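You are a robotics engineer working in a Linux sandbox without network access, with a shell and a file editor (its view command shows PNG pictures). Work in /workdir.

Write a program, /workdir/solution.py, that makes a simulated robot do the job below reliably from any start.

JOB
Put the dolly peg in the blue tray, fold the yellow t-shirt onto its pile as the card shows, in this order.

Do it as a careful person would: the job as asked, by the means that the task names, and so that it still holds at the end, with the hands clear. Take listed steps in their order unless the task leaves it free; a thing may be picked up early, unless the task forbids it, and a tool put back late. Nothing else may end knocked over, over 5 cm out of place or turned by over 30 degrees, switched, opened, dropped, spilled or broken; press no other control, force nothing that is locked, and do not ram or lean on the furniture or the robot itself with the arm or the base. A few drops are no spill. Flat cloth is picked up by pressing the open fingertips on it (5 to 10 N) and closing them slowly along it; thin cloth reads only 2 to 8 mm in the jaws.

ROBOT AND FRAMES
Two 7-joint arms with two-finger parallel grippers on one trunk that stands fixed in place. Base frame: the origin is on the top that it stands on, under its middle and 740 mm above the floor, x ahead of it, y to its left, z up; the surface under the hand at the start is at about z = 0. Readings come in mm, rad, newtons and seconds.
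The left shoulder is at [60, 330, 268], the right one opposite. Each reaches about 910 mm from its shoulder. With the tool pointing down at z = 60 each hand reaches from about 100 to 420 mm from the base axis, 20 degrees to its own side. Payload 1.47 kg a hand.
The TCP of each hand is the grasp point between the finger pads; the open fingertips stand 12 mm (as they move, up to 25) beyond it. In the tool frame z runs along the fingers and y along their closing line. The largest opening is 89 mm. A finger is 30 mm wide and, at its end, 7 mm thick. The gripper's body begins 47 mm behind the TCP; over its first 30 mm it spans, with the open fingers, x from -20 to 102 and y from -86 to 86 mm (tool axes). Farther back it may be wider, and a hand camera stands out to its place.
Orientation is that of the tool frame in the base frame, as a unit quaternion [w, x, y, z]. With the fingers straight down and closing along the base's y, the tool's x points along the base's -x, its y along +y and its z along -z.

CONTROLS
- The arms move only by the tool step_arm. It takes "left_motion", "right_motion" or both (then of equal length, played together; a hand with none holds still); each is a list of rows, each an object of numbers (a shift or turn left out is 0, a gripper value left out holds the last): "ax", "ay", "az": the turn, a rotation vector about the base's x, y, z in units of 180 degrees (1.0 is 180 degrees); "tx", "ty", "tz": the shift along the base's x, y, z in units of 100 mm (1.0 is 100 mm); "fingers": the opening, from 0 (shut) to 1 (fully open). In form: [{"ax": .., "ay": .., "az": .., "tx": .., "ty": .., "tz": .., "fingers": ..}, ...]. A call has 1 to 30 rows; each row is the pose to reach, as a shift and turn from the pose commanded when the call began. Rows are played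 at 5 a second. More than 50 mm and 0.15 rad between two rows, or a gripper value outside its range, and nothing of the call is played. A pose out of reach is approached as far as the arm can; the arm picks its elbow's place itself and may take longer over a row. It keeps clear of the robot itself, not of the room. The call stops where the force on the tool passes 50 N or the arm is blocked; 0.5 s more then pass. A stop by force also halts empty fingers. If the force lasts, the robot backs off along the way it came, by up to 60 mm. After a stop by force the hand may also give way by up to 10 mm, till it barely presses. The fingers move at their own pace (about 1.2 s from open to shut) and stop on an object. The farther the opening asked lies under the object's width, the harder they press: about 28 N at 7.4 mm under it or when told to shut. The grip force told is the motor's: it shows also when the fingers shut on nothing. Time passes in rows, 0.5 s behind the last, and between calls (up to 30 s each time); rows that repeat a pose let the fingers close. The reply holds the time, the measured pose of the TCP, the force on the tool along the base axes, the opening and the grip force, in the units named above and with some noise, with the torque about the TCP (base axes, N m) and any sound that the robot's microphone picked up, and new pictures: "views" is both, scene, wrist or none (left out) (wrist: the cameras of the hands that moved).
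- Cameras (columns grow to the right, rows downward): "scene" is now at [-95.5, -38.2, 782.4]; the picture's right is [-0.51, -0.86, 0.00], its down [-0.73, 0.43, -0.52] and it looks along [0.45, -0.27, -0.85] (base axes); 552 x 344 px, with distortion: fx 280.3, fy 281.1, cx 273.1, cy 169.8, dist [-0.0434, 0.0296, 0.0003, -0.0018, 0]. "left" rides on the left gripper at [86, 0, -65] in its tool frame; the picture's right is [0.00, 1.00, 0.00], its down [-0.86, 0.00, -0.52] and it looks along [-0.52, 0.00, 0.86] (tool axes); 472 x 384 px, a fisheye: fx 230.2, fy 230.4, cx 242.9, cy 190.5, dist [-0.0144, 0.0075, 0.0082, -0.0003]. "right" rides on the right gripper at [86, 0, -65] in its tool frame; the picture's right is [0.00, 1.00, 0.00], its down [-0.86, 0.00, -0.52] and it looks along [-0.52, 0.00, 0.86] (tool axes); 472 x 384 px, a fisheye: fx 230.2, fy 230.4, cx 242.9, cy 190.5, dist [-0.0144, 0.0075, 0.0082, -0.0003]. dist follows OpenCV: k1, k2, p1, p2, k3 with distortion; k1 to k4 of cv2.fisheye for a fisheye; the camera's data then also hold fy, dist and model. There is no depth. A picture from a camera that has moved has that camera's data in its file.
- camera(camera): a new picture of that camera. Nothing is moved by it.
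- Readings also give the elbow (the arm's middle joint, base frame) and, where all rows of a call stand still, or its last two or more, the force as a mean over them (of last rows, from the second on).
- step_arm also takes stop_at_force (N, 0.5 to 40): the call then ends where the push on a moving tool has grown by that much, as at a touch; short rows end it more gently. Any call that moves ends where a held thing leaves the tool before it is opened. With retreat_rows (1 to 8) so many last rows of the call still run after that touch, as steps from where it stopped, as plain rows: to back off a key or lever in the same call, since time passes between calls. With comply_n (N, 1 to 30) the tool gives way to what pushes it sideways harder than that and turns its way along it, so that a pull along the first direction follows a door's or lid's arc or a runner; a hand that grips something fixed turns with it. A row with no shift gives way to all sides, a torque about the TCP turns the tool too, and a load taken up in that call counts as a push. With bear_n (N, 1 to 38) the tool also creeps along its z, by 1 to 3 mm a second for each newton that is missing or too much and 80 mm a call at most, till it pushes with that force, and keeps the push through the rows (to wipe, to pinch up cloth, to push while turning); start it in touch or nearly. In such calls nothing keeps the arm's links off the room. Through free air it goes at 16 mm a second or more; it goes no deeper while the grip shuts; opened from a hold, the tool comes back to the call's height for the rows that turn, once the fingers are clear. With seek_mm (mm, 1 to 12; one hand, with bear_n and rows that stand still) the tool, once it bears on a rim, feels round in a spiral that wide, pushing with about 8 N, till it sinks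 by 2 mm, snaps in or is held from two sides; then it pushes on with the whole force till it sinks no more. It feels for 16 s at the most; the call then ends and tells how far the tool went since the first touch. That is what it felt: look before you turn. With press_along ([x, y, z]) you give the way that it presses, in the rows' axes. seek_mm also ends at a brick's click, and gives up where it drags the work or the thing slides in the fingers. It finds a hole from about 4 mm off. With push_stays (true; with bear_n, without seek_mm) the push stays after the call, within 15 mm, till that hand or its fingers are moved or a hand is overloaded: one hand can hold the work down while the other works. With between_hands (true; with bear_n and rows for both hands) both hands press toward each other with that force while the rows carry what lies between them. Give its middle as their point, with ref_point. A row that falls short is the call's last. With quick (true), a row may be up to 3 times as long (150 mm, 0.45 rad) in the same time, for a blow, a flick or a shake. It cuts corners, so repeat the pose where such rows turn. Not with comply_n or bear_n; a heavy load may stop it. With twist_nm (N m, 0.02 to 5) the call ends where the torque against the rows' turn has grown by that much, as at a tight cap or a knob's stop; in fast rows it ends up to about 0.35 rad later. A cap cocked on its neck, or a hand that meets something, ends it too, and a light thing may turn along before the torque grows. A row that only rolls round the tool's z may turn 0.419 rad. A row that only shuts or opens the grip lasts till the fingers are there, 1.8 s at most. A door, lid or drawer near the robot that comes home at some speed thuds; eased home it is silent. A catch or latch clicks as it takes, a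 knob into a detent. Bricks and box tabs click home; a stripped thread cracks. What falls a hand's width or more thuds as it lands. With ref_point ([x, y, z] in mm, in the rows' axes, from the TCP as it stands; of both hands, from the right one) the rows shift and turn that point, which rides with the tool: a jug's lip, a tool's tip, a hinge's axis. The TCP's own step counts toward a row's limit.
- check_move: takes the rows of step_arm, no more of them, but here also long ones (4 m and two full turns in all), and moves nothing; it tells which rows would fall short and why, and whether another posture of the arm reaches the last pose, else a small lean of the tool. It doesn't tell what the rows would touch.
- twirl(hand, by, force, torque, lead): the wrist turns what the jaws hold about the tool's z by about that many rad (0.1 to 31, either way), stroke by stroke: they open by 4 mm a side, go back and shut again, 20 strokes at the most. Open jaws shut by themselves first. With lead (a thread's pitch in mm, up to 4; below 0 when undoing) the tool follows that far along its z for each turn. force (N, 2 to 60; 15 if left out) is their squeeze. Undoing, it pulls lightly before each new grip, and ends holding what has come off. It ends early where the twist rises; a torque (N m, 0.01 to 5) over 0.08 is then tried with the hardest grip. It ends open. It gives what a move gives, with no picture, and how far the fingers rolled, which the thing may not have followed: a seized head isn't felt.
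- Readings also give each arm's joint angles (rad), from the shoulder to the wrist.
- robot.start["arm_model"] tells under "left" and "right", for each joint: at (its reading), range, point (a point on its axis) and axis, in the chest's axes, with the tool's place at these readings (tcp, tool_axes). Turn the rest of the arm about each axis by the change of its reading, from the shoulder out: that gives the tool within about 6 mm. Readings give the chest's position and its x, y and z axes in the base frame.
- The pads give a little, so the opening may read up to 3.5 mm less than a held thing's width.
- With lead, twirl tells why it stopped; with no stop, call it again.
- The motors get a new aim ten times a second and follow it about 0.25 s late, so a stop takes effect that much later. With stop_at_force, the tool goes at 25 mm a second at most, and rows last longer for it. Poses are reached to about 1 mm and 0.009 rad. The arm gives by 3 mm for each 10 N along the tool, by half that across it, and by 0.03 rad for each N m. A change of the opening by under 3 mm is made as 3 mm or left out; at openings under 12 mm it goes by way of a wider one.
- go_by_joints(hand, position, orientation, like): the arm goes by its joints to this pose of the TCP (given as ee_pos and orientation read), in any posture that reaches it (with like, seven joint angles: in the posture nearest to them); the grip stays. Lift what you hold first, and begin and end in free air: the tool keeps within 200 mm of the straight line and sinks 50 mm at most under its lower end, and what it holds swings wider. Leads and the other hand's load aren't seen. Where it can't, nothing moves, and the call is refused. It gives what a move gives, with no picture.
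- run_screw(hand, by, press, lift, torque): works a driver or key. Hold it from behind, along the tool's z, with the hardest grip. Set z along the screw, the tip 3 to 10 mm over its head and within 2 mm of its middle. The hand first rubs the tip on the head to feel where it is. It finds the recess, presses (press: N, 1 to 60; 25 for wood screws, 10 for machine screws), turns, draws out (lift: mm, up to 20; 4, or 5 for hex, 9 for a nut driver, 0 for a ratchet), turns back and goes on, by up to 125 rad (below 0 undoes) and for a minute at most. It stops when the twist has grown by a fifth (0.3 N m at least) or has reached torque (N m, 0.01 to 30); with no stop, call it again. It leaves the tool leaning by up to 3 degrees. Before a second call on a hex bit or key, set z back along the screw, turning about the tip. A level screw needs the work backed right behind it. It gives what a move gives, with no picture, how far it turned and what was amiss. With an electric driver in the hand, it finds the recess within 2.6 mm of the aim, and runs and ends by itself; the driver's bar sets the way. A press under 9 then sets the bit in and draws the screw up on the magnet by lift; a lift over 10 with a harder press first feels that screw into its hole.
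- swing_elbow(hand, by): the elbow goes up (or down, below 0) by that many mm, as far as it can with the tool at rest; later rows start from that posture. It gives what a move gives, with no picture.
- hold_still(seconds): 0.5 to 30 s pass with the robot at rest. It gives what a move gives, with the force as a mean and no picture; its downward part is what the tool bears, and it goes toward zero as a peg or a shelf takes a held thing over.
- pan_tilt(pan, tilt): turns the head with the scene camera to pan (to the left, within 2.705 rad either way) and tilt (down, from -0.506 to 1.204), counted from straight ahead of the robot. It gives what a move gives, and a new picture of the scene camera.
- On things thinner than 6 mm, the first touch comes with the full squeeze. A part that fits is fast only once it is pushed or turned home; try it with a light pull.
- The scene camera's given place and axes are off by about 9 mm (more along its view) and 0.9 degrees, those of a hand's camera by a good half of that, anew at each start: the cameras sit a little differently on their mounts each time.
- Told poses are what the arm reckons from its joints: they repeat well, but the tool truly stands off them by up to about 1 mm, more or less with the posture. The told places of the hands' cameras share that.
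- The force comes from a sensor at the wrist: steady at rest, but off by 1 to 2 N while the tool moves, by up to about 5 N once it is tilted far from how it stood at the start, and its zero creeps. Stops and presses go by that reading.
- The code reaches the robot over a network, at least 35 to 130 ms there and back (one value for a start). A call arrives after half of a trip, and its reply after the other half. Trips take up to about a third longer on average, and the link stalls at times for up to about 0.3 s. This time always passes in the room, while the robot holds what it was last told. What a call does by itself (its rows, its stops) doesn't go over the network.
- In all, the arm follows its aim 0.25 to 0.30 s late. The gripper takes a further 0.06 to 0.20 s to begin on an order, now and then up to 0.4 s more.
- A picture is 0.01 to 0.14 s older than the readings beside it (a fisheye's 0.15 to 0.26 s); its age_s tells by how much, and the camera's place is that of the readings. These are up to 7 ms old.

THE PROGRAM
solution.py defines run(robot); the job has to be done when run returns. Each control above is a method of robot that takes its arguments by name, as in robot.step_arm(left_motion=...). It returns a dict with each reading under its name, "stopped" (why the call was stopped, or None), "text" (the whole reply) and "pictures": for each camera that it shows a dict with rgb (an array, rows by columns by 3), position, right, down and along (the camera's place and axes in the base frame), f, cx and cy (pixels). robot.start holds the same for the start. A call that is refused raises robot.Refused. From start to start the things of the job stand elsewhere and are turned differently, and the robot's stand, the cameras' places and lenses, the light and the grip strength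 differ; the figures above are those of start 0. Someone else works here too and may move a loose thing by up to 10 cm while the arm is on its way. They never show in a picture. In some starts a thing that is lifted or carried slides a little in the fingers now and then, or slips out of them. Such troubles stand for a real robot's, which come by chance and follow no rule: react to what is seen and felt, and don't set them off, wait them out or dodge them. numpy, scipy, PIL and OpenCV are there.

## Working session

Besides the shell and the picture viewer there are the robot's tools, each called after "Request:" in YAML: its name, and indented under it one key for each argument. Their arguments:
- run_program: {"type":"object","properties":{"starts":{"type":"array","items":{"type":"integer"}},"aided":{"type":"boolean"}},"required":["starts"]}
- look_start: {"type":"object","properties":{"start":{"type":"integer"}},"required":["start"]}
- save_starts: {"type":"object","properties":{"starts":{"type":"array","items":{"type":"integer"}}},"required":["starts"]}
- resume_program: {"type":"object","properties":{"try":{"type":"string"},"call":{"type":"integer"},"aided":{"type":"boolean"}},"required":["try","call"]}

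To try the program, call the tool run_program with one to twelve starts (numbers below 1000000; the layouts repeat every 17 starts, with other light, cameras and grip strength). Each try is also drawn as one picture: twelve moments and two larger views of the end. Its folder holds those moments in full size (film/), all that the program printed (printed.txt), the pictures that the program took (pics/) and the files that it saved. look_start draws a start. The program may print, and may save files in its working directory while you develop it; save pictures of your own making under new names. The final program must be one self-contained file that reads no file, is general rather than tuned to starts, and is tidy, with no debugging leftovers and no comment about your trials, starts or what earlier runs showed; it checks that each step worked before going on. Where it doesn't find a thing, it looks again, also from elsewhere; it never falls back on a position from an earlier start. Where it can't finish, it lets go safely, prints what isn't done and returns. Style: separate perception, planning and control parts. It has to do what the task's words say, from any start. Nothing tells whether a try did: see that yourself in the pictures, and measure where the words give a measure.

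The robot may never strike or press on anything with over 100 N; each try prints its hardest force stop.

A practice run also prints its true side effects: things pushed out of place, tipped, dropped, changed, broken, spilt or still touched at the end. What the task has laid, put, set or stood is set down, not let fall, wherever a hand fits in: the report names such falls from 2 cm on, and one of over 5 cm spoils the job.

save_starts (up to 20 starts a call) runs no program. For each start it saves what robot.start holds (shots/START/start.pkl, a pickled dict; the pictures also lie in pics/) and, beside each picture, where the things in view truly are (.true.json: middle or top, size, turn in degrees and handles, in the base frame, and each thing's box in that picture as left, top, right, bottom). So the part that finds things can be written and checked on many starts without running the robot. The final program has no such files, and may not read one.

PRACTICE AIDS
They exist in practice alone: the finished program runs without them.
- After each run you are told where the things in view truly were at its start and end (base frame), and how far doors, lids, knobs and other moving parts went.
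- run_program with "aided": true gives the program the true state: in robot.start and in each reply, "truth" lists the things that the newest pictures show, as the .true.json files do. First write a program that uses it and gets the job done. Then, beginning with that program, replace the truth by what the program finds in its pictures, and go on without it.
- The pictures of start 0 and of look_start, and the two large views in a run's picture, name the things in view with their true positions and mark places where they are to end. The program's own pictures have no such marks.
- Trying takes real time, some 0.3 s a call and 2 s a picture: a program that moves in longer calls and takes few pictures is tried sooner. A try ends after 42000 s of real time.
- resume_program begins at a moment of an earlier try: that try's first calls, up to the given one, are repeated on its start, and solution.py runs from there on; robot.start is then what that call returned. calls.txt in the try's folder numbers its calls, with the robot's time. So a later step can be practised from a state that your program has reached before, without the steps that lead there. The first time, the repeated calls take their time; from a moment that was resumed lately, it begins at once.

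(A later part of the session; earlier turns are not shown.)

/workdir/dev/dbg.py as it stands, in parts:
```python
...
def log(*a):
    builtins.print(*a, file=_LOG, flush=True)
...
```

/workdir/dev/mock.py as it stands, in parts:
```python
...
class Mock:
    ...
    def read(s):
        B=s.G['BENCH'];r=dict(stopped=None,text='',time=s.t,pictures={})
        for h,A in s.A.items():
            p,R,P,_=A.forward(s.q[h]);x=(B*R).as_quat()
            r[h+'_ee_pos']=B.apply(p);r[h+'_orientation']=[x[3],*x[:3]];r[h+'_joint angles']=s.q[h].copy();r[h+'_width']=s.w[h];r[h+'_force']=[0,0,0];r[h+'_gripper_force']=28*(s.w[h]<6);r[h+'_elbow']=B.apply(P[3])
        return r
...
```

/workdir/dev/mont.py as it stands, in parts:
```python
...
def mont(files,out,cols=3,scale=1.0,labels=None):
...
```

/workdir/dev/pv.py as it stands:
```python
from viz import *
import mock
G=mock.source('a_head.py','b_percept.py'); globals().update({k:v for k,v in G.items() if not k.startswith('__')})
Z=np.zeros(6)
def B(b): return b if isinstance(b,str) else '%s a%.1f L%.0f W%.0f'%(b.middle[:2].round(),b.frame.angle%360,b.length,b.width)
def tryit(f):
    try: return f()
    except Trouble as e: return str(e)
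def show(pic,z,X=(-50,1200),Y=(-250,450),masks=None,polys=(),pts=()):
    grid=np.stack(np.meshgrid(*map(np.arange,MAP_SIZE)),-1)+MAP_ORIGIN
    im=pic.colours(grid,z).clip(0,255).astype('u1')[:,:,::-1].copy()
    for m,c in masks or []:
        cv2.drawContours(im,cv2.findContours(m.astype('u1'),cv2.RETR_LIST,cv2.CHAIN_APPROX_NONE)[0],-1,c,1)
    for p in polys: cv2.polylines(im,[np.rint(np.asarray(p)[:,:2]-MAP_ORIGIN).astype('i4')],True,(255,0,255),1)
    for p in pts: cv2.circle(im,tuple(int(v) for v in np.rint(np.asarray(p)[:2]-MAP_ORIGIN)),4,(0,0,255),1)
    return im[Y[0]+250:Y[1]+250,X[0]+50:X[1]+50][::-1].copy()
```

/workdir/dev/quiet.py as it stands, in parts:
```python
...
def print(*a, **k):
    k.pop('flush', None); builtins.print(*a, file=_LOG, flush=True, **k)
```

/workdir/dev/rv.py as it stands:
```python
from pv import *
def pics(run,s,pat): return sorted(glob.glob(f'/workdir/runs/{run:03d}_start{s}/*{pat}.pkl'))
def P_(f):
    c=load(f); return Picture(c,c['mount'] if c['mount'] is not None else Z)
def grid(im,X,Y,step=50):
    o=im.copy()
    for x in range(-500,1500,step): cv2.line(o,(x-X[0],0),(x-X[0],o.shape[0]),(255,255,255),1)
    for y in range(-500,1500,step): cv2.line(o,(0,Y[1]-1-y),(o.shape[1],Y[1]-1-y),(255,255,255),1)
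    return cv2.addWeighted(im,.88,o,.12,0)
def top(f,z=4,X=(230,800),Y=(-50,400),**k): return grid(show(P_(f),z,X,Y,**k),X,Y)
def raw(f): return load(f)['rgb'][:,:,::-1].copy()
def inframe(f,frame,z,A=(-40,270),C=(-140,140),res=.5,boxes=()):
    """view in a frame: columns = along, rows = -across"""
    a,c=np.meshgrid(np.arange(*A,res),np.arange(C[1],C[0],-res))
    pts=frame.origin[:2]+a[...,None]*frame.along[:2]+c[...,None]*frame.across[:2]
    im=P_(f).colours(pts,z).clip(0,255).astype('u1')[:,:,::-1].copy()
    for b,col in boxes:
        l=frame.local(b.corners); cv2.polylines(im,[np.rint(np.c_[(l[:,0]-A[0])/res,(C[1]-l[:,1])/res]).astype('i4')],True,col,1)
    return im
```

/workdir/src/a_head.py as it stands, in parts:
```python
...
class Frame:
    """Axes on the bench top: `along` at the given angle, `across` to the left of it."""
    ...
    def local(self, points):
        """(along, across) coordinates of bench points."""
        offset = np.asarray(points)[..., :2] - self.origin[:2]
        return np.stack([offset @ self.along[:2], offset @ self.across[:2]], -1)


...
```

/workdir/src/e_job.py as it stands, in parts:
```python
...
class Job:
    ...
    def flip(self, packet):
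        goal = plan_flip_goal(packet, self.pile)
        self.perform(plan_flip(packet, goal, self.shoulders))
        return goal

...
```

View /workdir/dev/m1.png

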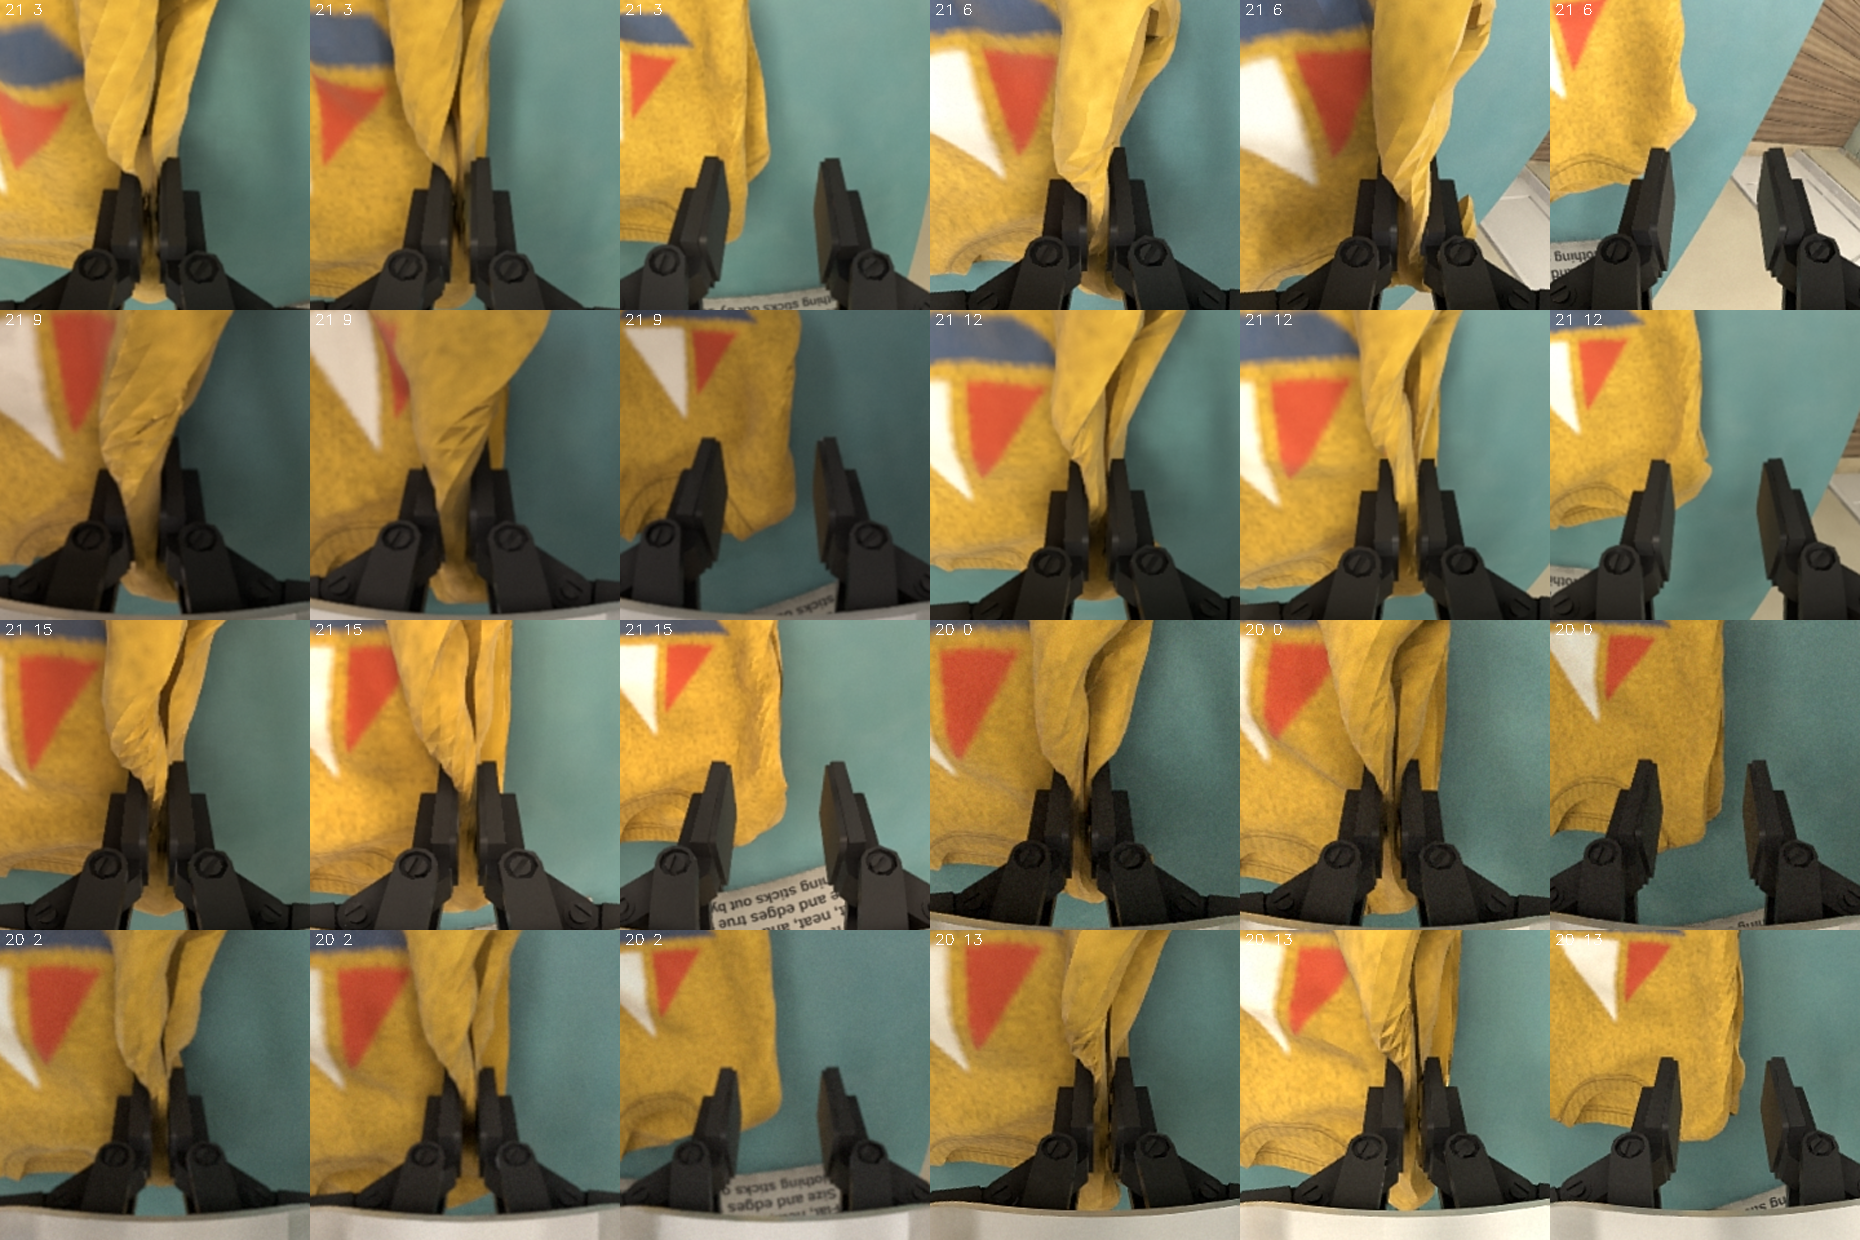

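```bash
cd /workdir/dev; cat > t22.py <<'EOF'
from rv import *
ims=[];lab=[]
for run,s in ((20,1),(20,6),(20,10),(20,2),(20,0),(20,4),(20,5),(20,12)):
    for k in (1,2):
      for h in ('left','right'):
        f=pics(run,s,'_flip_'+h)[k];ims.append(cv2.resize(raw(f)[:350,65:415],(232,232),interpolation=cv2.INTER_AREA));lab.append(f'{s} {h[0]}')
mont(ims,'m1.png',8,1,lab)
EOF
PYTHONPATH=.:$PYTHONPATH python3 t22.py
cat > t20.py <<'EOF'
"""truth points before and after the flip in the packet's frame"""
from rv import *
import re
for run,ss in ((20,(0,1,2,4,5,6,10,12,13)),(21,(3,5,6,9,11,12,14,15,16))):
  for s in ss:
    L=open(f'/workdir/runs/{run:03d}_start{s}/log.txt').read()
    ps=re.findall(r'truth (\[.*\]) top.*\n\s+find_(?:folded|packet) -> Box\(F\((-?\d+),(-?\d+) a(-?[\d.]+)\).*? L(\d+) W(\d+)',L)[-2:]
    (a,b)=[Frame(np.array([float(x),float(y),0]),float(an)).local(np.array(eval(t),float)) for t,x,y,an,l,w in ps]
    b[:,1]*=-1;d=b-a
    print(run,s,'before',a.round().astype(int).tolist(),'d along',d[:,0].round(),'d across',d[:,1].round(),'rel %.0f'%(d[4,1]-d[:2,1].mean()),re.findall(r'HELD flip.*: ([\d.]+),.*: ([\d.]+)',L))
EOF
PYTHONPATH=.:$PYTHONPATH python3 t20.py
```

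```text
20 0 before [[218, -24], [217, 35], [102, -55], [109, 65], [198, 2]] d along [-10. -18.  21.  19.  23.] d across [-32.  29.   3.   2.  15.] rel 17 [('6.8', '6.4')]
20 1 before [[193, -5], [211, 62], [117, -47], [138, 61], [217, -6]] d along [-15. -37.  26.  11.   7.] d across [-23.   9.   6.  -6.   1.] rel 8 [('6.8', '8.4')]
20 2 before [[191, -13], [213, 40], [124, -51], [134, 59], [215, 2]] d along [-10. -17.  27.  29.  13.] d across [-24.  16.  10. -11.   6.] rel 10 [('7.3', '6.9')]
20 4 before [[211, -14], [216, 41], [116, -59], [122, 60], [209, -10]] d along [-13. -30.  20.  25.  20.] d across [-49.  38.  10.   0.  23.] rel 28 [('7.2', '6.7')]
20 5 before [[204, -15], [214, 63], [104, -46], [122, 68], [207, 5]] d along [ -7. -36.  11.  41.  15.] d across [-25.   5.   4. -11.  14.] rel 25 [('7.6', '6.5')]
20 6 before [[198, -19], [220, 56], [105, -52], [122, 58], [206, -8]] d along [ -6. -25.  44.  23.  12.] d across [-28.  32.  12.  -2.   7.] rel 5 [('6.3', '7.8')]
20 10 before [[203, -22], [213, 50], [105, -52], [120, 65], [204, -2]] d along [  1. -25.  41.  48.  15.] d across [-31.  40.  16. -28.   7.] rel 3 [('7.1', '7.1')]
20 12 before [[194, -23], [213, 57], [118, -36], [108, 74], [205, 20]] d along [ 14. -30.  27.  76.  14.] d across [-74.  19.  20. -36.  13.] rel 40 [('7.2', '6.7')]
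20 13 before [[216, -27], [217, 44], [97, -49], [108, 61], [202, 4]] d along [ -8. -29.  37.  50.  21.] d across [-47.  39.  12. -12.  14.] rel 18 [('7.0', '6.6')]
21 3 before [[188, -6], [214, 47], [123, -49], [131, 65], [214, 0]] d along [ -3. -37.  32.  50.  23.] d across [-53.  41.  10. -14.  26.] rel 32 [('6.8', '6.5')]
21 5 before [[202, -18], [205, 49], [117, -47], [129, 66], [214, -4]] d along [-12. -35.  38.  40.  17.] d across [-38.  28.  22. -18.   4.] rel 9 [('7.6', '6.1')]
21 6 before [[219, -19], [213, 45], [104, -50], [110, 66], [196, 1]] d along [ -2. -19.  23.  48.  15.] d across [-35.  18.   2. -21.   1.] rel 9 [('7.0', '7.8')]
21 9 before [[209, -15], [210, 59], [104, -40], [122, 64], [202, -6]] d along [ -5. -34.  30.  33.  18.] d across [-21.  19.   4. -13.   8.] rel 9 [('6.8', '6.8')]
21 11 before [[194, -18], [212, 61], [105, -42], [122, 71], [208, 6]] d along [ -1. -36.  35.  56.  19.] d across [-37.   6.  13. -34.   3.] rel 18 [('7.2', '6.8')]
21 12 before [[187, -16], [215, 59], [122, -34], [120, 72], [208, 11]] d along [ -1. -38.  25.  48.  17.] d across [-24.  -5.   2. -26.  -1.] rel 14 [('6.5', '6.5')]
21 14 before [[207, -26], [214, 48], [108, -56], [119, 77], [207, 14]] d along [ -5. -25.  21.  41.  18.] d across [-62.  24.   5. -11.  23.] rel 42 [('7.2', '6.0')]
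21 15 before [[204, -22], [209, 51], [111, -52], [119, 68], [210, 15]] d along [ -5. -28.  33.  58.  15.] d across [-41.  50.  12. -31.  -1.] rel -6 [('6.9', '6.9')]
21 16 before [[211, -22], [215, 47], [109, -43], [121, 70], [205, 5]] d along [-10. -29.  10.  49.  17.] d across [-31.  31.   1. -23.  10.] rel 10 [('6.4', '6.8')]
```

```bash
cd /workdir; wc -l src/*.py dev/*.py | tail -60; cat src/a_head.py src/c_plan.py
```

```text
    15 dev/e11.py
    14 dev/e12.py
    29 dev/e13.py
    28 dev/e2.py
    39 dev/e3.py
   102 dev/e4.py
    78 dev/e5.py
    37 dev/e6.py
    10 dev/e7.py
    11 dev/e8.py
    15 dev/e9.py
     8 dev/ed.py
    29 dev/fin.py
     4 dev/ids.py
    35 dev/kin.py
    17 dev/map.py
    34 dev/mj.py
    79 dev/mock.py
    14 dev/mont.py
     5 dev/mv.py
   177 dev/p15.py
     4 dev/p16.py
   149 dev/p20.py
   266 dev/p21.py
    16 dev/p21b.py
    10 dev/pics.py
    54 dev/prim.py
    16 dev/pv.py
     4 dev/quiet.py
    19 dev/rv.py
    19 dev/sm.py
  1056 dev/solution_014.py
    15 dev/strip.py
     8 dev/t.py
     9 dev/t10.py
    13 dev/t11.py
    14 dev/t12.py
    13 dev/t13.py
    25 dev/t14.py
    11 dev/t15.py
    15 dev/t16.py
    13 dev/t17.py
    12 dev/t18.py
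     8 dev/t19.py
    79 dev/t2.py
    10 dev/t20.py
    14 dev/t21.py
     7 dev/t22.py
     6 dev/t3.py
    12 dev/t4.py
    13 dev/t5.py
    11 dev/t6.py
    12 dev/t7.py
    11 dev/t8.py
    14 dev/t9.py
     8 dev/t9b.py
    55 dev/tb.py
    14 dev/tp.py
    33 dev/viz.py
  4187 total
"""Put the dolly peg in the blue tray, then fold the yellow t-shirt onto its pile.

All places are in the bench frame (mm): x runs along the bench from the tray toward the pile,
y toward the bench's free edge, z up from its top. Angles are in degrees about z.
"""
import math
from contextlib import suppress
from dataclasses import dataclass, replace

import cv2
import numpy as np
from scipy.interpolate import CubicHermiteSpline
from scipy.ndimage import gaussian_filter1d
from scipy.optimize import least_squares
from scipy.spatial import cKDTree
from scipy.spatial.transform import Rotation

BENCH = Rotation.from_euler('z', -45, degrees=True)   # turns bench axes into base axes
UP = np.array([0.0, 0.0, 1.0])
HANDS = ('left', 'right')


class Trouble(Exception):
    """A step could not be done."""


class NotSeen(Trouble):
    """A thing could not be made out in a picture."""


class Stopped(Trouble):
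    """The robot ended a move early."""


class Declined(Stopped):
    """The robot refused a move or broke it off."""


class Missed(Trouble):
    """The cloth was not where the hands went for it."""


def heading(angle):
    return np.array([math.cos(math.radians(angle)), math.sin(math.radians(angle)), 0.0])


def bearing(vector):
    return math.degrees(math.atan2(vector[1], vector[0]))


def nearest_turn(angle, near, period=360):
    """The angle, plus whole periods, that is closest to `near`."""
    return near + (angle - near + period / 2) % period - period / 2


def to_bench(vector):
    return BENCH.inv().apply(np.asarray(vector, float))


def tool_frame(reading, hand):
    """Place and rotation of a hand's TCP in the bench frame."""
    w, x, y, z = reading[hand + '_orientation']
    return to_bench(reading[hand + '_ee_pos']), BENCH.inv() * Rotation.from_quat([x, y, z, w])


@dataclass(frozen=True)
class Frame:
    """Axes on the bench top: `along` at the given angle, `across` to the left of it."""
    origin: np.ndarray
    angle: float

    @property
    def along(self):
        return heading(self.angle)

    @property
    def across(self):
        return heading(self.angle + 90)

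    def point(self, along, across=0.0, z=0.0):
        return self.origin * [1, 1, 0] + along * self.along + across * self.across + z * UP

    def local(self, points):
        """(along, across) coordinates of bench points."""
        offset = np.asarray(points)[..., :2] - self.origin[:2]
        return np.stack([offset @ self.along[:2], offset @ self.across[:2]], -1)


@dataclass(frozen=True)
class Box:
    """A rectangular thing. Its frame stands in the middle of one short edge and points along it."""
    frame: Frame
    length: float
    width: float
    top: float = 0.0

    @property
    def middle(self):
        return self.frame.point(self.length / 2)

    @property
    def corners(self):
        return np.array([self.frame.point(along * self.length, across * self.width)
                         for along, across in ((0, -0.5), (1, -0.5), (1, 0.5), (0, 0.5))])

    def distance(self, points):
        """How far bench points lie outside the rectangle (below 0: inside)."""
        excess = np.abs(self.frame.local(points) - [self.length / 2, 0]) - [self.length / 2, self.width / 2]
        return np.linalg.norm(np.maximum(excess, 0), axis=-1) + np.minimum(excess.max(-1), 0)


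@dataclass(frozen=True)
class Folded(Box):
    """The shirt folded to a rectangle. Its frame points to the collar end."""
    flank: float = 0.0    # the offset of its outermost layer on the left, halfway along


@dataclass(frozen=True)
class Shirt:
    """The spread shirt. Its frame stands in the middle of the hem and points to the collar."""
    frame: Frame
    length: float
    width: float
    shoulder: float      # how far from the hem the shoulder lies, at the line where the side is folded


@dataclass(frozen=True)
class HalfFolded:
    """The shirt with one side folded in. Its frame stands at the hem end of that fold and runs along it."""
    frame: Frame
    length: float
    hem_corner: np.ndarray
    sleeve_tip: np.ndarray


# ================================================================ planning

LEVEL = np.zeros(3)
FLIP_STATION = 565     # the farthest place along the bench where both hands can lay the packet
ROLL_MARGIN = 17       # the wrist can't roll its camera to within this angle of the arm's base


class P:
    ll, rl, parts, force, se, smax = 15, 0, (0.75, 0.52, 0.32), 8, 1.0, 20
    aa, ag, ab, als, ars, ah = 20, 50, 1, 20, 0, 10
    ca, cg, cb, ch, ct, cs, ci, cl, cy, cw, cscoop = 13, 38, 0, 43, 22, 18, 17, 2, 11, 2, True
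    bl, br, reach = 4, 23, 805
    sa, sg, so, sz, sl, ss, st, sw = 0.46, 42, 36, 28, 15, 36, 4.0, 30
    sp, sh, sc, sx = 10, 85, -30, 4
    depth, six, moved = 1.5, False, 99
    cf, ce = 0.7, 0
    fg, fi, fz, fs, fw, fp, fscoop, fd, fb = 38, 24, 22, 34, 36, 15, False, 0, 0


@dataclass(frozen=True)
class Pose:
    """A hand's pose. The hand's camera sits on the side opposite to `yaw`; the jaws close across it."""
    tip: np.ndarray             # the fingertips' lowest point
    yaw: float
    lean: np.ndarray = None     # where the fingers point off the vertical, as a vector in degrees
    gap: float = None           # opening of the jaws; None keeps it
    brink: np.ndarray = None    # for a pinch astride a thick edge: the way from the cloth to the bare bench

    def __post_init__(self):
        object.__setattr__(self, 'tip', np.array(self.tip, float))
        object.__setattr__(self, 'lean', LEVEL if self.lean is None else self.lean)

    def moved(self, shift, **changes):
        return replace(self, tip=self.tip + shift, **changes)


@dataclass
class Stroke:
    """One handling of the cloth. For each hand: where it pinches, the legs of its way, and how it lets go."""
    grips: dict
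    legs: list
    release: dict
    thickness: dict = None      # the least opening that shows all layers to be held
    inward: np.ndarray = None   # which way a pinch is shifted to take more cloth


def view_of(place, yaw, height):
    """A pose from which the hand's camera sees a place in the clear part of its picture."""
    return Pose(place * [1, 1, 0] + (55 - 0.35 * height) * heading(yaw) + height * UP, yaw)


def far_view_of(place, shoulder, aside=0.0):
    """A pose from which the hand's camera looks straight down on a far place."""
    outward = bearing(place - shoulder)
    return Pose(Frame(place, outward).point(-45, aside, 270), outward + 180, 28 * heading(outward))


def plan_workspace(tray):
    """Where the shirt is folded: the middle of its hem, clear of the tray and within reach of both hands."""
    frame = Frame(np.array([300.0, 176.0, 0.0]), -15)
    return Frame(frame.point(0) + [max(0.0, frame.local(tray.corners)[:, 0].max() + 46), 0, 0], frame.angle)


def edge_grip(edge, outward, gather, yaw, lean=None):
    """One finger just outside the cloth's edge, the other `gather` mm inside it."""
    gap = gather + 6
    return Pose(edge * [1, 1, 0] + outward * (6 - gap / 2) + UP, yaw, lean, gap)


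def scoop(edge, outward, gather, yaw, lean=None):
    """An edge grip that takes all layers: the outer finger slides on the bench."""
    return edge_grip(edge, outward, gather, yaw, lean).moved(4 * UP, brink=outward)


def sweep_off(pose, forward, gap=16, length=45, lead=4):
    """Opens a little and slides on, so that the pinched edge drops flat behind the fingers."""
    steps = ((0.25 * lead, 0), (0.5 * lead, 0), (lead, 0), (max(0.35 * length, lead + 4), 0), (0.7 * length, 0), (length, 2),
             (length + 3, 25), (0.5 * length, 80))
    return [pose.moved(forward * ahead + UP * up, gap=gap) for ahead, up in steps]


def plan_turn_over(shirt, goal, half):
    """Lifts the shirt by one fold line and lays it face down on `goal`, which also brings that side in."""
    frame = shirt.frame
    span = shirt.shoulder - 24 - P.aa
    grips = {'left': Pose(frame.point(P.aa, half + P.als, 3), frame.angle + 270, P.ab * frame.along, gap=P.ag),
             'right': Pose(frame.point(shirt.shoulder - 18, half + P.ars, 4), frame.angle + 360, 8 * frame.along, gap=30)}

    def both(left, angle, extra=0.0, tilt=0.0):
        right = left + span * heading(angle) - extra * heading(angle + 90)
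        return Pose(left, angle + 270), Pose(right, angle + 360, tilt * heading(angle + 90))

    start, end = grips['left'].tip, goal.point(P.aa, 22 - half)
    peeled = start - 110 * frame.across - 35 * frame.along + 196 * UP
    hanging = end + 380 * goal.across + 335 * UP
    swung = (peeled + hanging) / 2 * [1, 1, 0] + 30 * goal.across + 340 * UP
    turn = [both(peeled, frame.angle + 10), both(swung, (frame.angle + 10 + goal.angle) / 2), both(hanging, goal.angle - 2)]
    lay = [both(end + ahead * goal.across + height * UP, goal.angle, extra, tilt)
           for ahead, height, extra, tilt in ((280, 205, 0, 0), (110, 75, 8, 0), (30, 28, 14, 4), (0, P.ah, 16, 5))]
    legs = [dict(zip(HANDS, map(list, zip(*leg)))) for leg in (turn, lay)]
    left, right = lay[-1]
    release = {'left': sweep_off(left, 0 * UP, 30), 'right': sweep_off(right, -goal.across, 30, 15)}
    return Stroke(grips, legs, release, {'left': 2.9, 'right': 2.5}, frame.along)


def plan_side(shirt, width):
    """Folds the far side over, by its hem corner and its sleeve tip, to leave a strip of this width."""
    frame = shirt.frame
    grips, arcs = {}, {}
    for hand, edge, gather, slack, height, tilt in (('left', shirt.hem_corner + 15 * frame.along, 16, P.bl, 16, 20),
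                                                    ('right', shirt.sleeve_tip - 5 * frame.along, 20, P.br, 22, 12)):
        radius = frame.local(edge)[1] - width - slack
        if radius < 20:    # this end is already folded in
            continue
        grips[hand] = edge_grip(edge, frame.across, gather, frame.angle + 180)
        held = replace(grips[hand], gap=None)
        arcs[hand] = [held.moved(-frame.across * radius * (1 - math.cos(part * math.pi))
                                 + UP * (0.75 * radius * math.sin(part * math.pi) + height * part),
                                 lean=tilt * part * frame.across)
                      for part in (0.3, 0.5, 0.7, 0.86, 1.0)]
    release = {hand: sweep_off(arc[-1], -frame.across) for hand, arc in arcs.items()}
    return Stroke(grips, [arcs], release, dict.fromkeys(HANDS, 1.2), -frame.across)


def corner_pose(frame, half, shoulders, hand, ahead, height, forward=0.0):
    """A hand that holds an edge `half` off its middle, leaning clear of the other hand, with its camera on the outside."""
    if hand == 'left':
        tip = frame.point(ahead, half, height)
        return Pose(tip, min(frame.angle + 270, bearing(tip - shoulders[hand]) + 360 - ROLL_MARGIN), forward * frame.along - P.ll * frame.across)
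    tip = frame.point(ahead, -half, height)
    return Pose(tip, max(frame.angle + 85, bearing(tip - shoulders[hand]) + ROLL_MARGIN), forward * frame.along)


def hem_pose(strip, *place, aside=0.0, spread=0.0):
    return corner_pose(strip.frame, strip.width / 2 - P.ci + spread, *place).moved(aside * strip.frame.across)


def plan_hem_lift(strip, shoulders):
    """Raises the hem by its corners and draws the strip back till its collar end is within reach of both hands."""
    grips = {hand: replace(hem_pose(strip, shoulders, hand, P.ca, 1, P.cb), gap=P.cg, brink=-strip.frame.along if P.cscoop and hand == 'left' else None) for hand in HANDS}
    collar = strip.frame.point(strip.length, strip.width / 2)
    back = max(0.0, np.linalg.norm((collar - shoulders['left'])[:2]) - P.reach)
    leg = {hand: [hem_pose(strip, shoulders, hand, ahead, height, spread=P.cw) for ahead, height in ((35 - back / 2, 80), (64 - back, 100))]
           for hand in HANDS}
    return Stroke(grips, [leg], {}, dict.fromkeys(HANDS, 3.0), strip.frame.along)


def plan_hem_lay(strip, shoulders, collar, length):
    """Lays the raised hem toward the collar end, now at `collar`, to leave a packet of this length."""
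    end = collar - (2 * length - strip.length + 31 + 0.75 * P.ch) + P.ce
    way = ((200, 58), (140, 44), (80, 22), (34, 6), (0, 0))
    leg = {hand: [hem_pose(strip, shoulders, hand, end - short, P.ch + P.cf * above, -P.ct * max(1 - short / 175, 0) * (hand == 'right'),
                           aside=P.cy * max(1 - short / 175, 0), spread=P.cw)
                  for short, above in way] for hand in HANDS}
    return Stroke({}, [leg], {hand: sweep_off(path[-1], strip.frame.along, P.cs, 36) for hand, path in leg.items()})


def plan_flip_goal(packet, pile):
    """Where the packet is laid collar side up: within reach of both hands, with one side toward the pile."""
    last = nearest_turn(pile.frame.angle + 90, 0)
    first = float(np.clip(last, -30, -20))
    middle = pile.middle + (FLIP_STATION - pile.middle[0]) * np.array([1, math.tan(math.radians((first + last) / 2)), 0])
    middle[1] = np.clip(middle[1], 140, 200)
    return Box(Frame(middle - packet.length / 2 * heading(first + 270), first + 270), packet.length, packet.width, packet.top)


def plan_flip(packet, goal, shoulders):
    """Lifts the packet by the corners of its folded edge, turns it as it hangs and lays it down on its other face."""
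    frame, last = packet.frame, Frame(goal.frame.origin, goal.frame.angle - 180)
    hanging = packet.length - P.fg / 2 + 4

    def both(way):
        return {hand: [corner_pose(axes, packet.width / 2 - P.fi, shoulders, hand, *place) for axes, *place in way] for hand in HANDS}

    gap = P.fg + 6
    grips = {hand: replace(path[0], gap=gap, brink=-frame.along if P.fscoop and hand == 'left' else None)
             for hand, path in both([(frame, gap / 2 - 6, 6, P.fb)]).items()}
    run_up = hanging + 85 + P.fd
    midway = Frame((frame.point(90) + last.point(-run_up)) / 2, (frame.angle + last.angle) / 2)
    lift = both([(frame, 45, 90), (frame, 75, 165), (frame, 90, hanging + 12)])
    turn = both([(midway, 0, hanging + 15), (last, -run_up, hanging + 12)])
    lay = both([(last, -short, height, -P.fp * part) for short, height, part in
                ((run_up - 45, hanging - 35, 0), (160, 115, 0.3), (90, 62, 0.7), (45, P.fz + 10, 1), (20, P.fz, 1))])
    release = {hand: sweep_off(path[-1], last.along, P.fs, P.fw, 10) for hand, path in lay.items()}
    return Stroke(grips, [lift, turn, lay], release, dict.fromkeys(HANDS, 3.0), frame.along)


def plan_stack(packet, pile):
    """Takes the packet by the middle of one side, trails it along the bench and draws it steeply up onto the pile.

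    It follows the hand like a trailer, so the way is planned for a point behind the hand.
    """
    first, last = (nearest_turn(box.frame.angle + 90, 0) for box in (packet, pile))
    station, behind = P.sa * packet.length, 60
    grip = scoop(packet.frame.point(station, packet.flank), heading(first), P.sg, first + 270)
    near = Frame(pile.frame.point(station + (pile.length - packet.length) / 2 + P.sx, -packet.width / 2), last)
    hanging = packet.width - P.sg / 2 - 6

    def pose(tip, angle, lean=P.sp):
        return Pose(tip, angle + 270, -lean * heading(angle))

    ends = [grip.tip * [1, 1, 0] - behind * heading(first), near.point(-5 - behind)]
    span = np.linalg.norm(ends[1] - ends[0])
    axle = CubicHermiteSpline([0, 1], ends, [span * heading(first), span * heading(last)])
    trail = []
    for part, height in ((0.1, 55), (0.3, P.sh), (0.5, P.sh + 8), (0.75, (P.sh + hanging + P.sc) / 2), (1, hanging + P.sc)):
        angle = bearing(axle(part, 1))
        trail.append(pose(axle(part) + behind * heading(angle) + height * UP, angle))
    climb = [pose(near.point(45, 0, pile.top + hanging - 32 + P.sc), last), pose(near.point(100, 0, pile.top + hanging - 66 + 0.7 * P.sc), last)]
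    lay = [pose(near.point(138, 0, pile.top + 52), last, P.sl), pose(near.point(packet.width - P.so, 0, pile.top + P.sz), last, P.sl)]
    legs = [{'right': leg} for leg in (trail, climb, lay)]
    return Stroke({'right': grip}, legs, {'right': sweep_off(lay[-1], near.along, P.ss, P.sw, 12)}, {'right': P.st}, -heading(first))
```

```bash
cd /workdir; cat src/d_control.py
```

```text
# ================================================================ control

FINGER_REACH = 24      # the nearly shut fingertips stand this far beyond the TCP
FULL_GAP = 89
CALL_ROWS = 6
WRIST_REACH = 633      # farthest that the wrist is sent from the shoulder
WRIST_ROOM = 350       # nearest that a raised wrist is sent to it


class Arm:
    """Kinematics of one arm, in the bench frame."""

    def __init__(self, start, hand):
        model, chest = start['arm_model'][hand], np.array(start['chest position'])
        self.rest = np.array(model['at'])
        self.limits = np.array(model['range'])
        self.points = to_bench(np.array(model['point']) + chest)
        self.axes = to_bench(model['axis'])
        self.tcp = to_bench(np.array(model['tcp']) + chest)
        self.tool = BENCH.inv() * Rotation.from_matrix(np.array(model['tool_axes']).T)
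        self.shoulder = np.append(self.points[0, :2], chest[2])

    def forward(self, joints):
        """TCP, tool rotation and the joints' points and axes at these joint angles."""
        turns = Rotation.from_rotvec(self.axes * (joints - self.rest)[:, None]).as_matrix()
        turn, shift, points, axes = np.eye(3), np.zeros(3), [], []
        for point, axis, own in zip(self.points, self.axes, turns):
            points.append(turn @ point + shift)
            axes.append(turn @ axis)
            shift = shift + turn @ (point - own @ point)
            turn = turn @ own
        return turn @ self.tcp + shift, Rotation.from_matrix(turn) * self.tool, np.array(points), np.array(axes)

    def posture(self, tcp, rotation):
        """Joint angles for a tool frame, with the elbow up."""
        joints = np.array([0.0, 0.2, 0.0, 2.0, 0.0, 0.9, 0.0])
        here = bearing(self.forward(joints)[0] - self.shoulder)
        joints[0] = math.radians(nearest_turn(bearing(tcp - self.shoulder) - here, 0))
        left_over = (self.forward(joints)[1].inv() * rotation).as_rotvec()[2]
        joints[6] = np.clip(left_over, *self.limits[6])
        free = np.arange(7) != 2
        for _ in range(25):
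            place, turn, points, axes = self.forward(joints)
            error = np.r_[(tcp - place) / 300, (rotation * turn.inv()).as_rotvec()]
            jacobian = np.vstack([np.cross(axes, place - points).T / 300, axes.T])[:, free]
            change = np.linalg.solve(jacobian.T @ jacobian + 1e-3 * np.eye(6), jacobian.T @ error)
            joints[free] += change / max(1.0, np.abs(change).max() / 0.4)
            if np.abs(change).max() < 1e-3:
                break
        joints[6] = nearest_turn(joints[6], 0, 2 * math.pi)
        return np.clip(joints, *self.limits.T)

    def frame(self, pose):
        """TCP and rotation for a pose, leaned outward as the reach demands, or inward to keep the elbow off the wall."""
        upright = Rotation.from_euler('yz', [180, pose.yaw], degrees=True)
        wanted = Rotation.from_rotvec(np.radians(np.cross(pose.lean, UP))) * upright
        outward = np.cross(heading(bearing(pose.tip - self.shoulder)), UP)
        extra = 0
        for _ in range(70):
            rotation = Rotation.from_rotvec(math.radians(extra) * outward) * wanted
            x, y, z = rotation.as_matrix().T
            tcp = pose.tip - FINGER_REACH * z + UP * (15 * abs(x[2]) + (7 + (pose.gap or 0) / 2) * abs(y[2]))
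            wrist = tcp - 247 * z - self.shoulder
            radial = wrist - z * (wrist @ z)
            if np.linalg.norm(wrist - 76 * radial / np.linalg.norm(radial)) > WRIST_REACH - 25 * (pose.brink is not None):
                extra += 1
            elif np.linalg.norm(wrist[:2]) < min(WRIST_ROOM, WRIST_ROOM - 60 + 0.6 * pose.tip[2]):
                extra -= 1
            else:
                break
        return tcp, rotation


class Rig:
    """Moves the hands and takes pictures."""

    def __init__(self, robot):
        self.robot = robot
        self.reading = robot.start
        self.arms = {hand: Arm(robot.start, hand) for hand in HANDS}

    def width(self, hand):
        return self.reading[hand + '_width']

    def tip(self, hand):
        tcp, rotation = tool_frame(self.reading, hand)
        return tcp + rotation.apply([0, 0, FINGER_REACH])

    def _call(self, control, **arguments):
        try:
            self.reading = control(**arguments)
        except self.robot.Refused as refusal:
            self.reading = self.robot.hold_still(seconds=0.5)
            raise Declined(f'a move was refused ({refusal})')
        if self.reading['stopped'] and 'left the tool' not in self.reading['stopped']:    # the jaws' width tells of losses
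            raise Stopped(f'a move was stopped ({self.reading["stopped"]})')

    def _rows(self, hand, track):
        here, turned = tool_frame(self.reading, hand)
        rows = []
        for tcp, rotation, gap in track:
            shift = BENCH.apply(tcp - here) / 100
            turn = BENCH.apply((rotation * turned.inv()).as_rotvec()) / math.pi
            rows.append(dict(zip(('tx', 'ty', 'tz', 'ax', 'ay', 'az'), map(float, (*shift, *turn)))))
            if gap is not None:
                rows[-1]['fingers'] = float(gap) / FULL_GAP
        return rows

    def _play(self, tracks, **options):
        """Plays, for each hand, a list of (tcp, rotation, gap)."""
        motions = {hand + '_motion': self._rows(hand, track) for hand, track in tracks.items()}
        self._call(self.robot.step_arm, **motions, **options)

    def _spaced(self, ways, step):
        """Tracks from where the hands are through their lists of (tcp, rotation, gap), with rows close enough to be played."""
        frames = {hand: [tool_frame(self.reading, hand), *way] for hand, way in ways.items()}
        tracks = {hand: [] for hand in ways}
        for leg in range(len(next(iter(ways.values())))):
            changes = {hand: (frame[leg + 1][0] - frame[leg][0], (frame[leg + 1][1] * frame[leg][1].inv()).as_rotvec())
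                       for hand, frame in frames.items()}
            rows = max(math.ceil(max(np.linalg.norm(shift) / step, np.linalg.norm(turn) / 0.13, 1) - 0.05)
                       for shift, turn in changes.values())
            for hand, (shift, turn) in changes.items():
                tcp, rotation = frames[hand][leg][:2]
                tracks[hand] += [(tcp + shift * part, Rotation.from_rotvec(turn * part) * rotation, ways[hand][leg][2])
                                 for part in np.arange(1, rows + 1) / rows]
        return tracks

    def _follow(self, ways, step=40.0):
        """Plays long ways in several calls, and goes on from where a call ends early."""
        early = 0
        while any(ways.values()):
            tracks = self._spaced(ways, step)
            count = len(next(iter(tracks.values())))
            part = {hand: track[:math.ceil(count / math.ceil(count / CALL_ROWS))] for hand, track in tracks.items()}
            with suppress(Declined):
                self._play(part)
            misses = np.max([[np.linalg.norm(row[0] - tool_frame(self.reading, hand)[0]) for row in track]
                             for hand, track in part.items()], axis=0)
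            done = len(misses) if misses[-1] < 10 else int(np.argmin(misses)) + (misses.min() < 4)
            early += misses[-1] >= 10
            if early > 3:
                raise Stopped('a hand could not follow its way')
            ways = {hand: track[done:] for hand, track in tracks.items()}

    def move(self, paths, step=40.0):
        """Takes the hands together through their lists of poses, `step` mm to a row at most."""
        self._follow({hand: [(*self.arms[hand].frame(pose), pose.gap) for pose in path] for hand, path in paths.items()}, step)

    def _sunk(self, hand, depth, gap=None):
        tcp, rotation = tool_frame(self.reading, hand)
        return tcp - depth * UP, rotation, gap

    def lower(self, hands, by):
        """Lets hands down slowly, till they touch."""
        with suppress(Stopped):
            self._play({hand: [self._sunk(hand, depth) for depth in np.linspace(0, by, 7)[1:]] for hand in hands}, stop_at_force=3)

    def travel(self, hand, pose):
        """Takes an empty hand through free air to a pose, in a posture with the elbow up."""
        tcp, rotation = self.arms[hand].frame(pose)
        x, y, z, w = (BENCH * rotation).as_quat().tolist()
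        self._call(self.robot.go_by_joints, hand=hand, position=BENCH.apply(tcp).tolist(), orientation=[w, x, y, z],
                   like=self.arms[hand].posture(tcp, rotation).tolist())

    def let_go(self):
        """Sets down what the hands hold and raises them clear of all things on the bench."""
        holding = [hand for hand in HANDS if self.reading[hand + '_gripper_force'] > 5 and self.width(hand) > 0.7]
        if holding:
            height = min(self.tip(hand)[2] for hand in holding)
            if height > 75:
                self._follow({hand: [self._sunk(hand, height - 70)] for hand in holding})
            self.lower(holding, min(height, 70) - 6)
            self.set_gaps(dict.fromkeys(holding, 40))
        for hand in HANDS:
            if self.tip(hand)[2] < 110:
                self._follow({hand: [self._sunk(hand, -rise) for rise in (20, 50, 100)]})

    def photograph(self, hand='right'):
        self._call(self.robot.hold_still, seconds=0.5)
        return self.robot.camera(camera=hand)['pictures'][hand]

    def set_gaps(self, gaps):
        self._play({hand: [self._sunk(hand, 0, gap)] for hand, gap in gaps.items()})

    def _press(self, tracks):
        with suppress(Declined):
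            self._play(tracks, bear_n=P.force, press_along=[0, 0, -1])

    def _closing_line(self, hand, brink):
        line = tool_frame(self.reading, hand)[1].apply([0, 1, 0])
        return line * np.sign(line @ brink)

    def _thickness_under(self, hand, brink):
        """The height of the cloth that the inner fingertip presses on."""
        corner = 15 * abs(tool_frame(self.reading, hand)[1].apply([1, 0, 0])[2])
        return self.tip(hand)[2] - self._closing_line(hand, brink)[2] * self.width(hand) / 2 - corner - 1

    def _astride(self, hand, brink, step, gap):
        """TCP and rotation that keep, at this opening, one fingertip on the bench and the other `step` mm higher."""
        tcp, rotation = tool_frame(self.reading, hand)
        if brink is None:
            return tcp, rotation
        line = self._closing_line(hand, brink)
        tilt = min(math.atan2(step, max(gap, 13) + 7), math.radians(P.smax)) + math.asin(line[2])
        turn = Rotation.from_rotvec(np.clip(tilt, -0.145, 0.145) * np.cross(UP, heading(bearing(line))))
        pivot = self.tip(hand) - line * gap / 2 * (self.width(hand) < gap + 3)
        return pivot + turn.apply(tcp - pivot), turn * rotation

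    def pinch(self, poses):
        """Presses the open fingertips on the cloth and shuts them along it, step by step."""
        self.move({hand: [pose.moved(35 * UP), pose.moved(3 * UP)] for hand, pose in poses.items()}, step=45)
        self._press({hand: [self._sunk(hand, 0, pose.gap)] * 3 for hand, pose in poses.items()})
        steps = {hand: self._thickness_under(hand, pose.brink) + P.se for hand, pose in poses.items() if pose.brink is not None}
        for part in (1,) * (0 if not steps else 1 + (max(steps.values()) > 6.5)) + (P.parts if steps else (0.7, 0.4)) + (0,) * P.six:
            gaps = {hand: max(13, part * pose.gap) if part else 7 for hand, pose in poses.items()}
            self._press({hand: [(*self._astride(hand, pose.brink, steps.get(hand), gaps[hand]), gaps[hand])]
                         for hand, pose in poses.items()})
        with suppress(Declined):
            self._play({hand: [self._sunk(hand, P.depth * part, 0) for part in (0.8, 0.9, 1)] for hand in poses})
```

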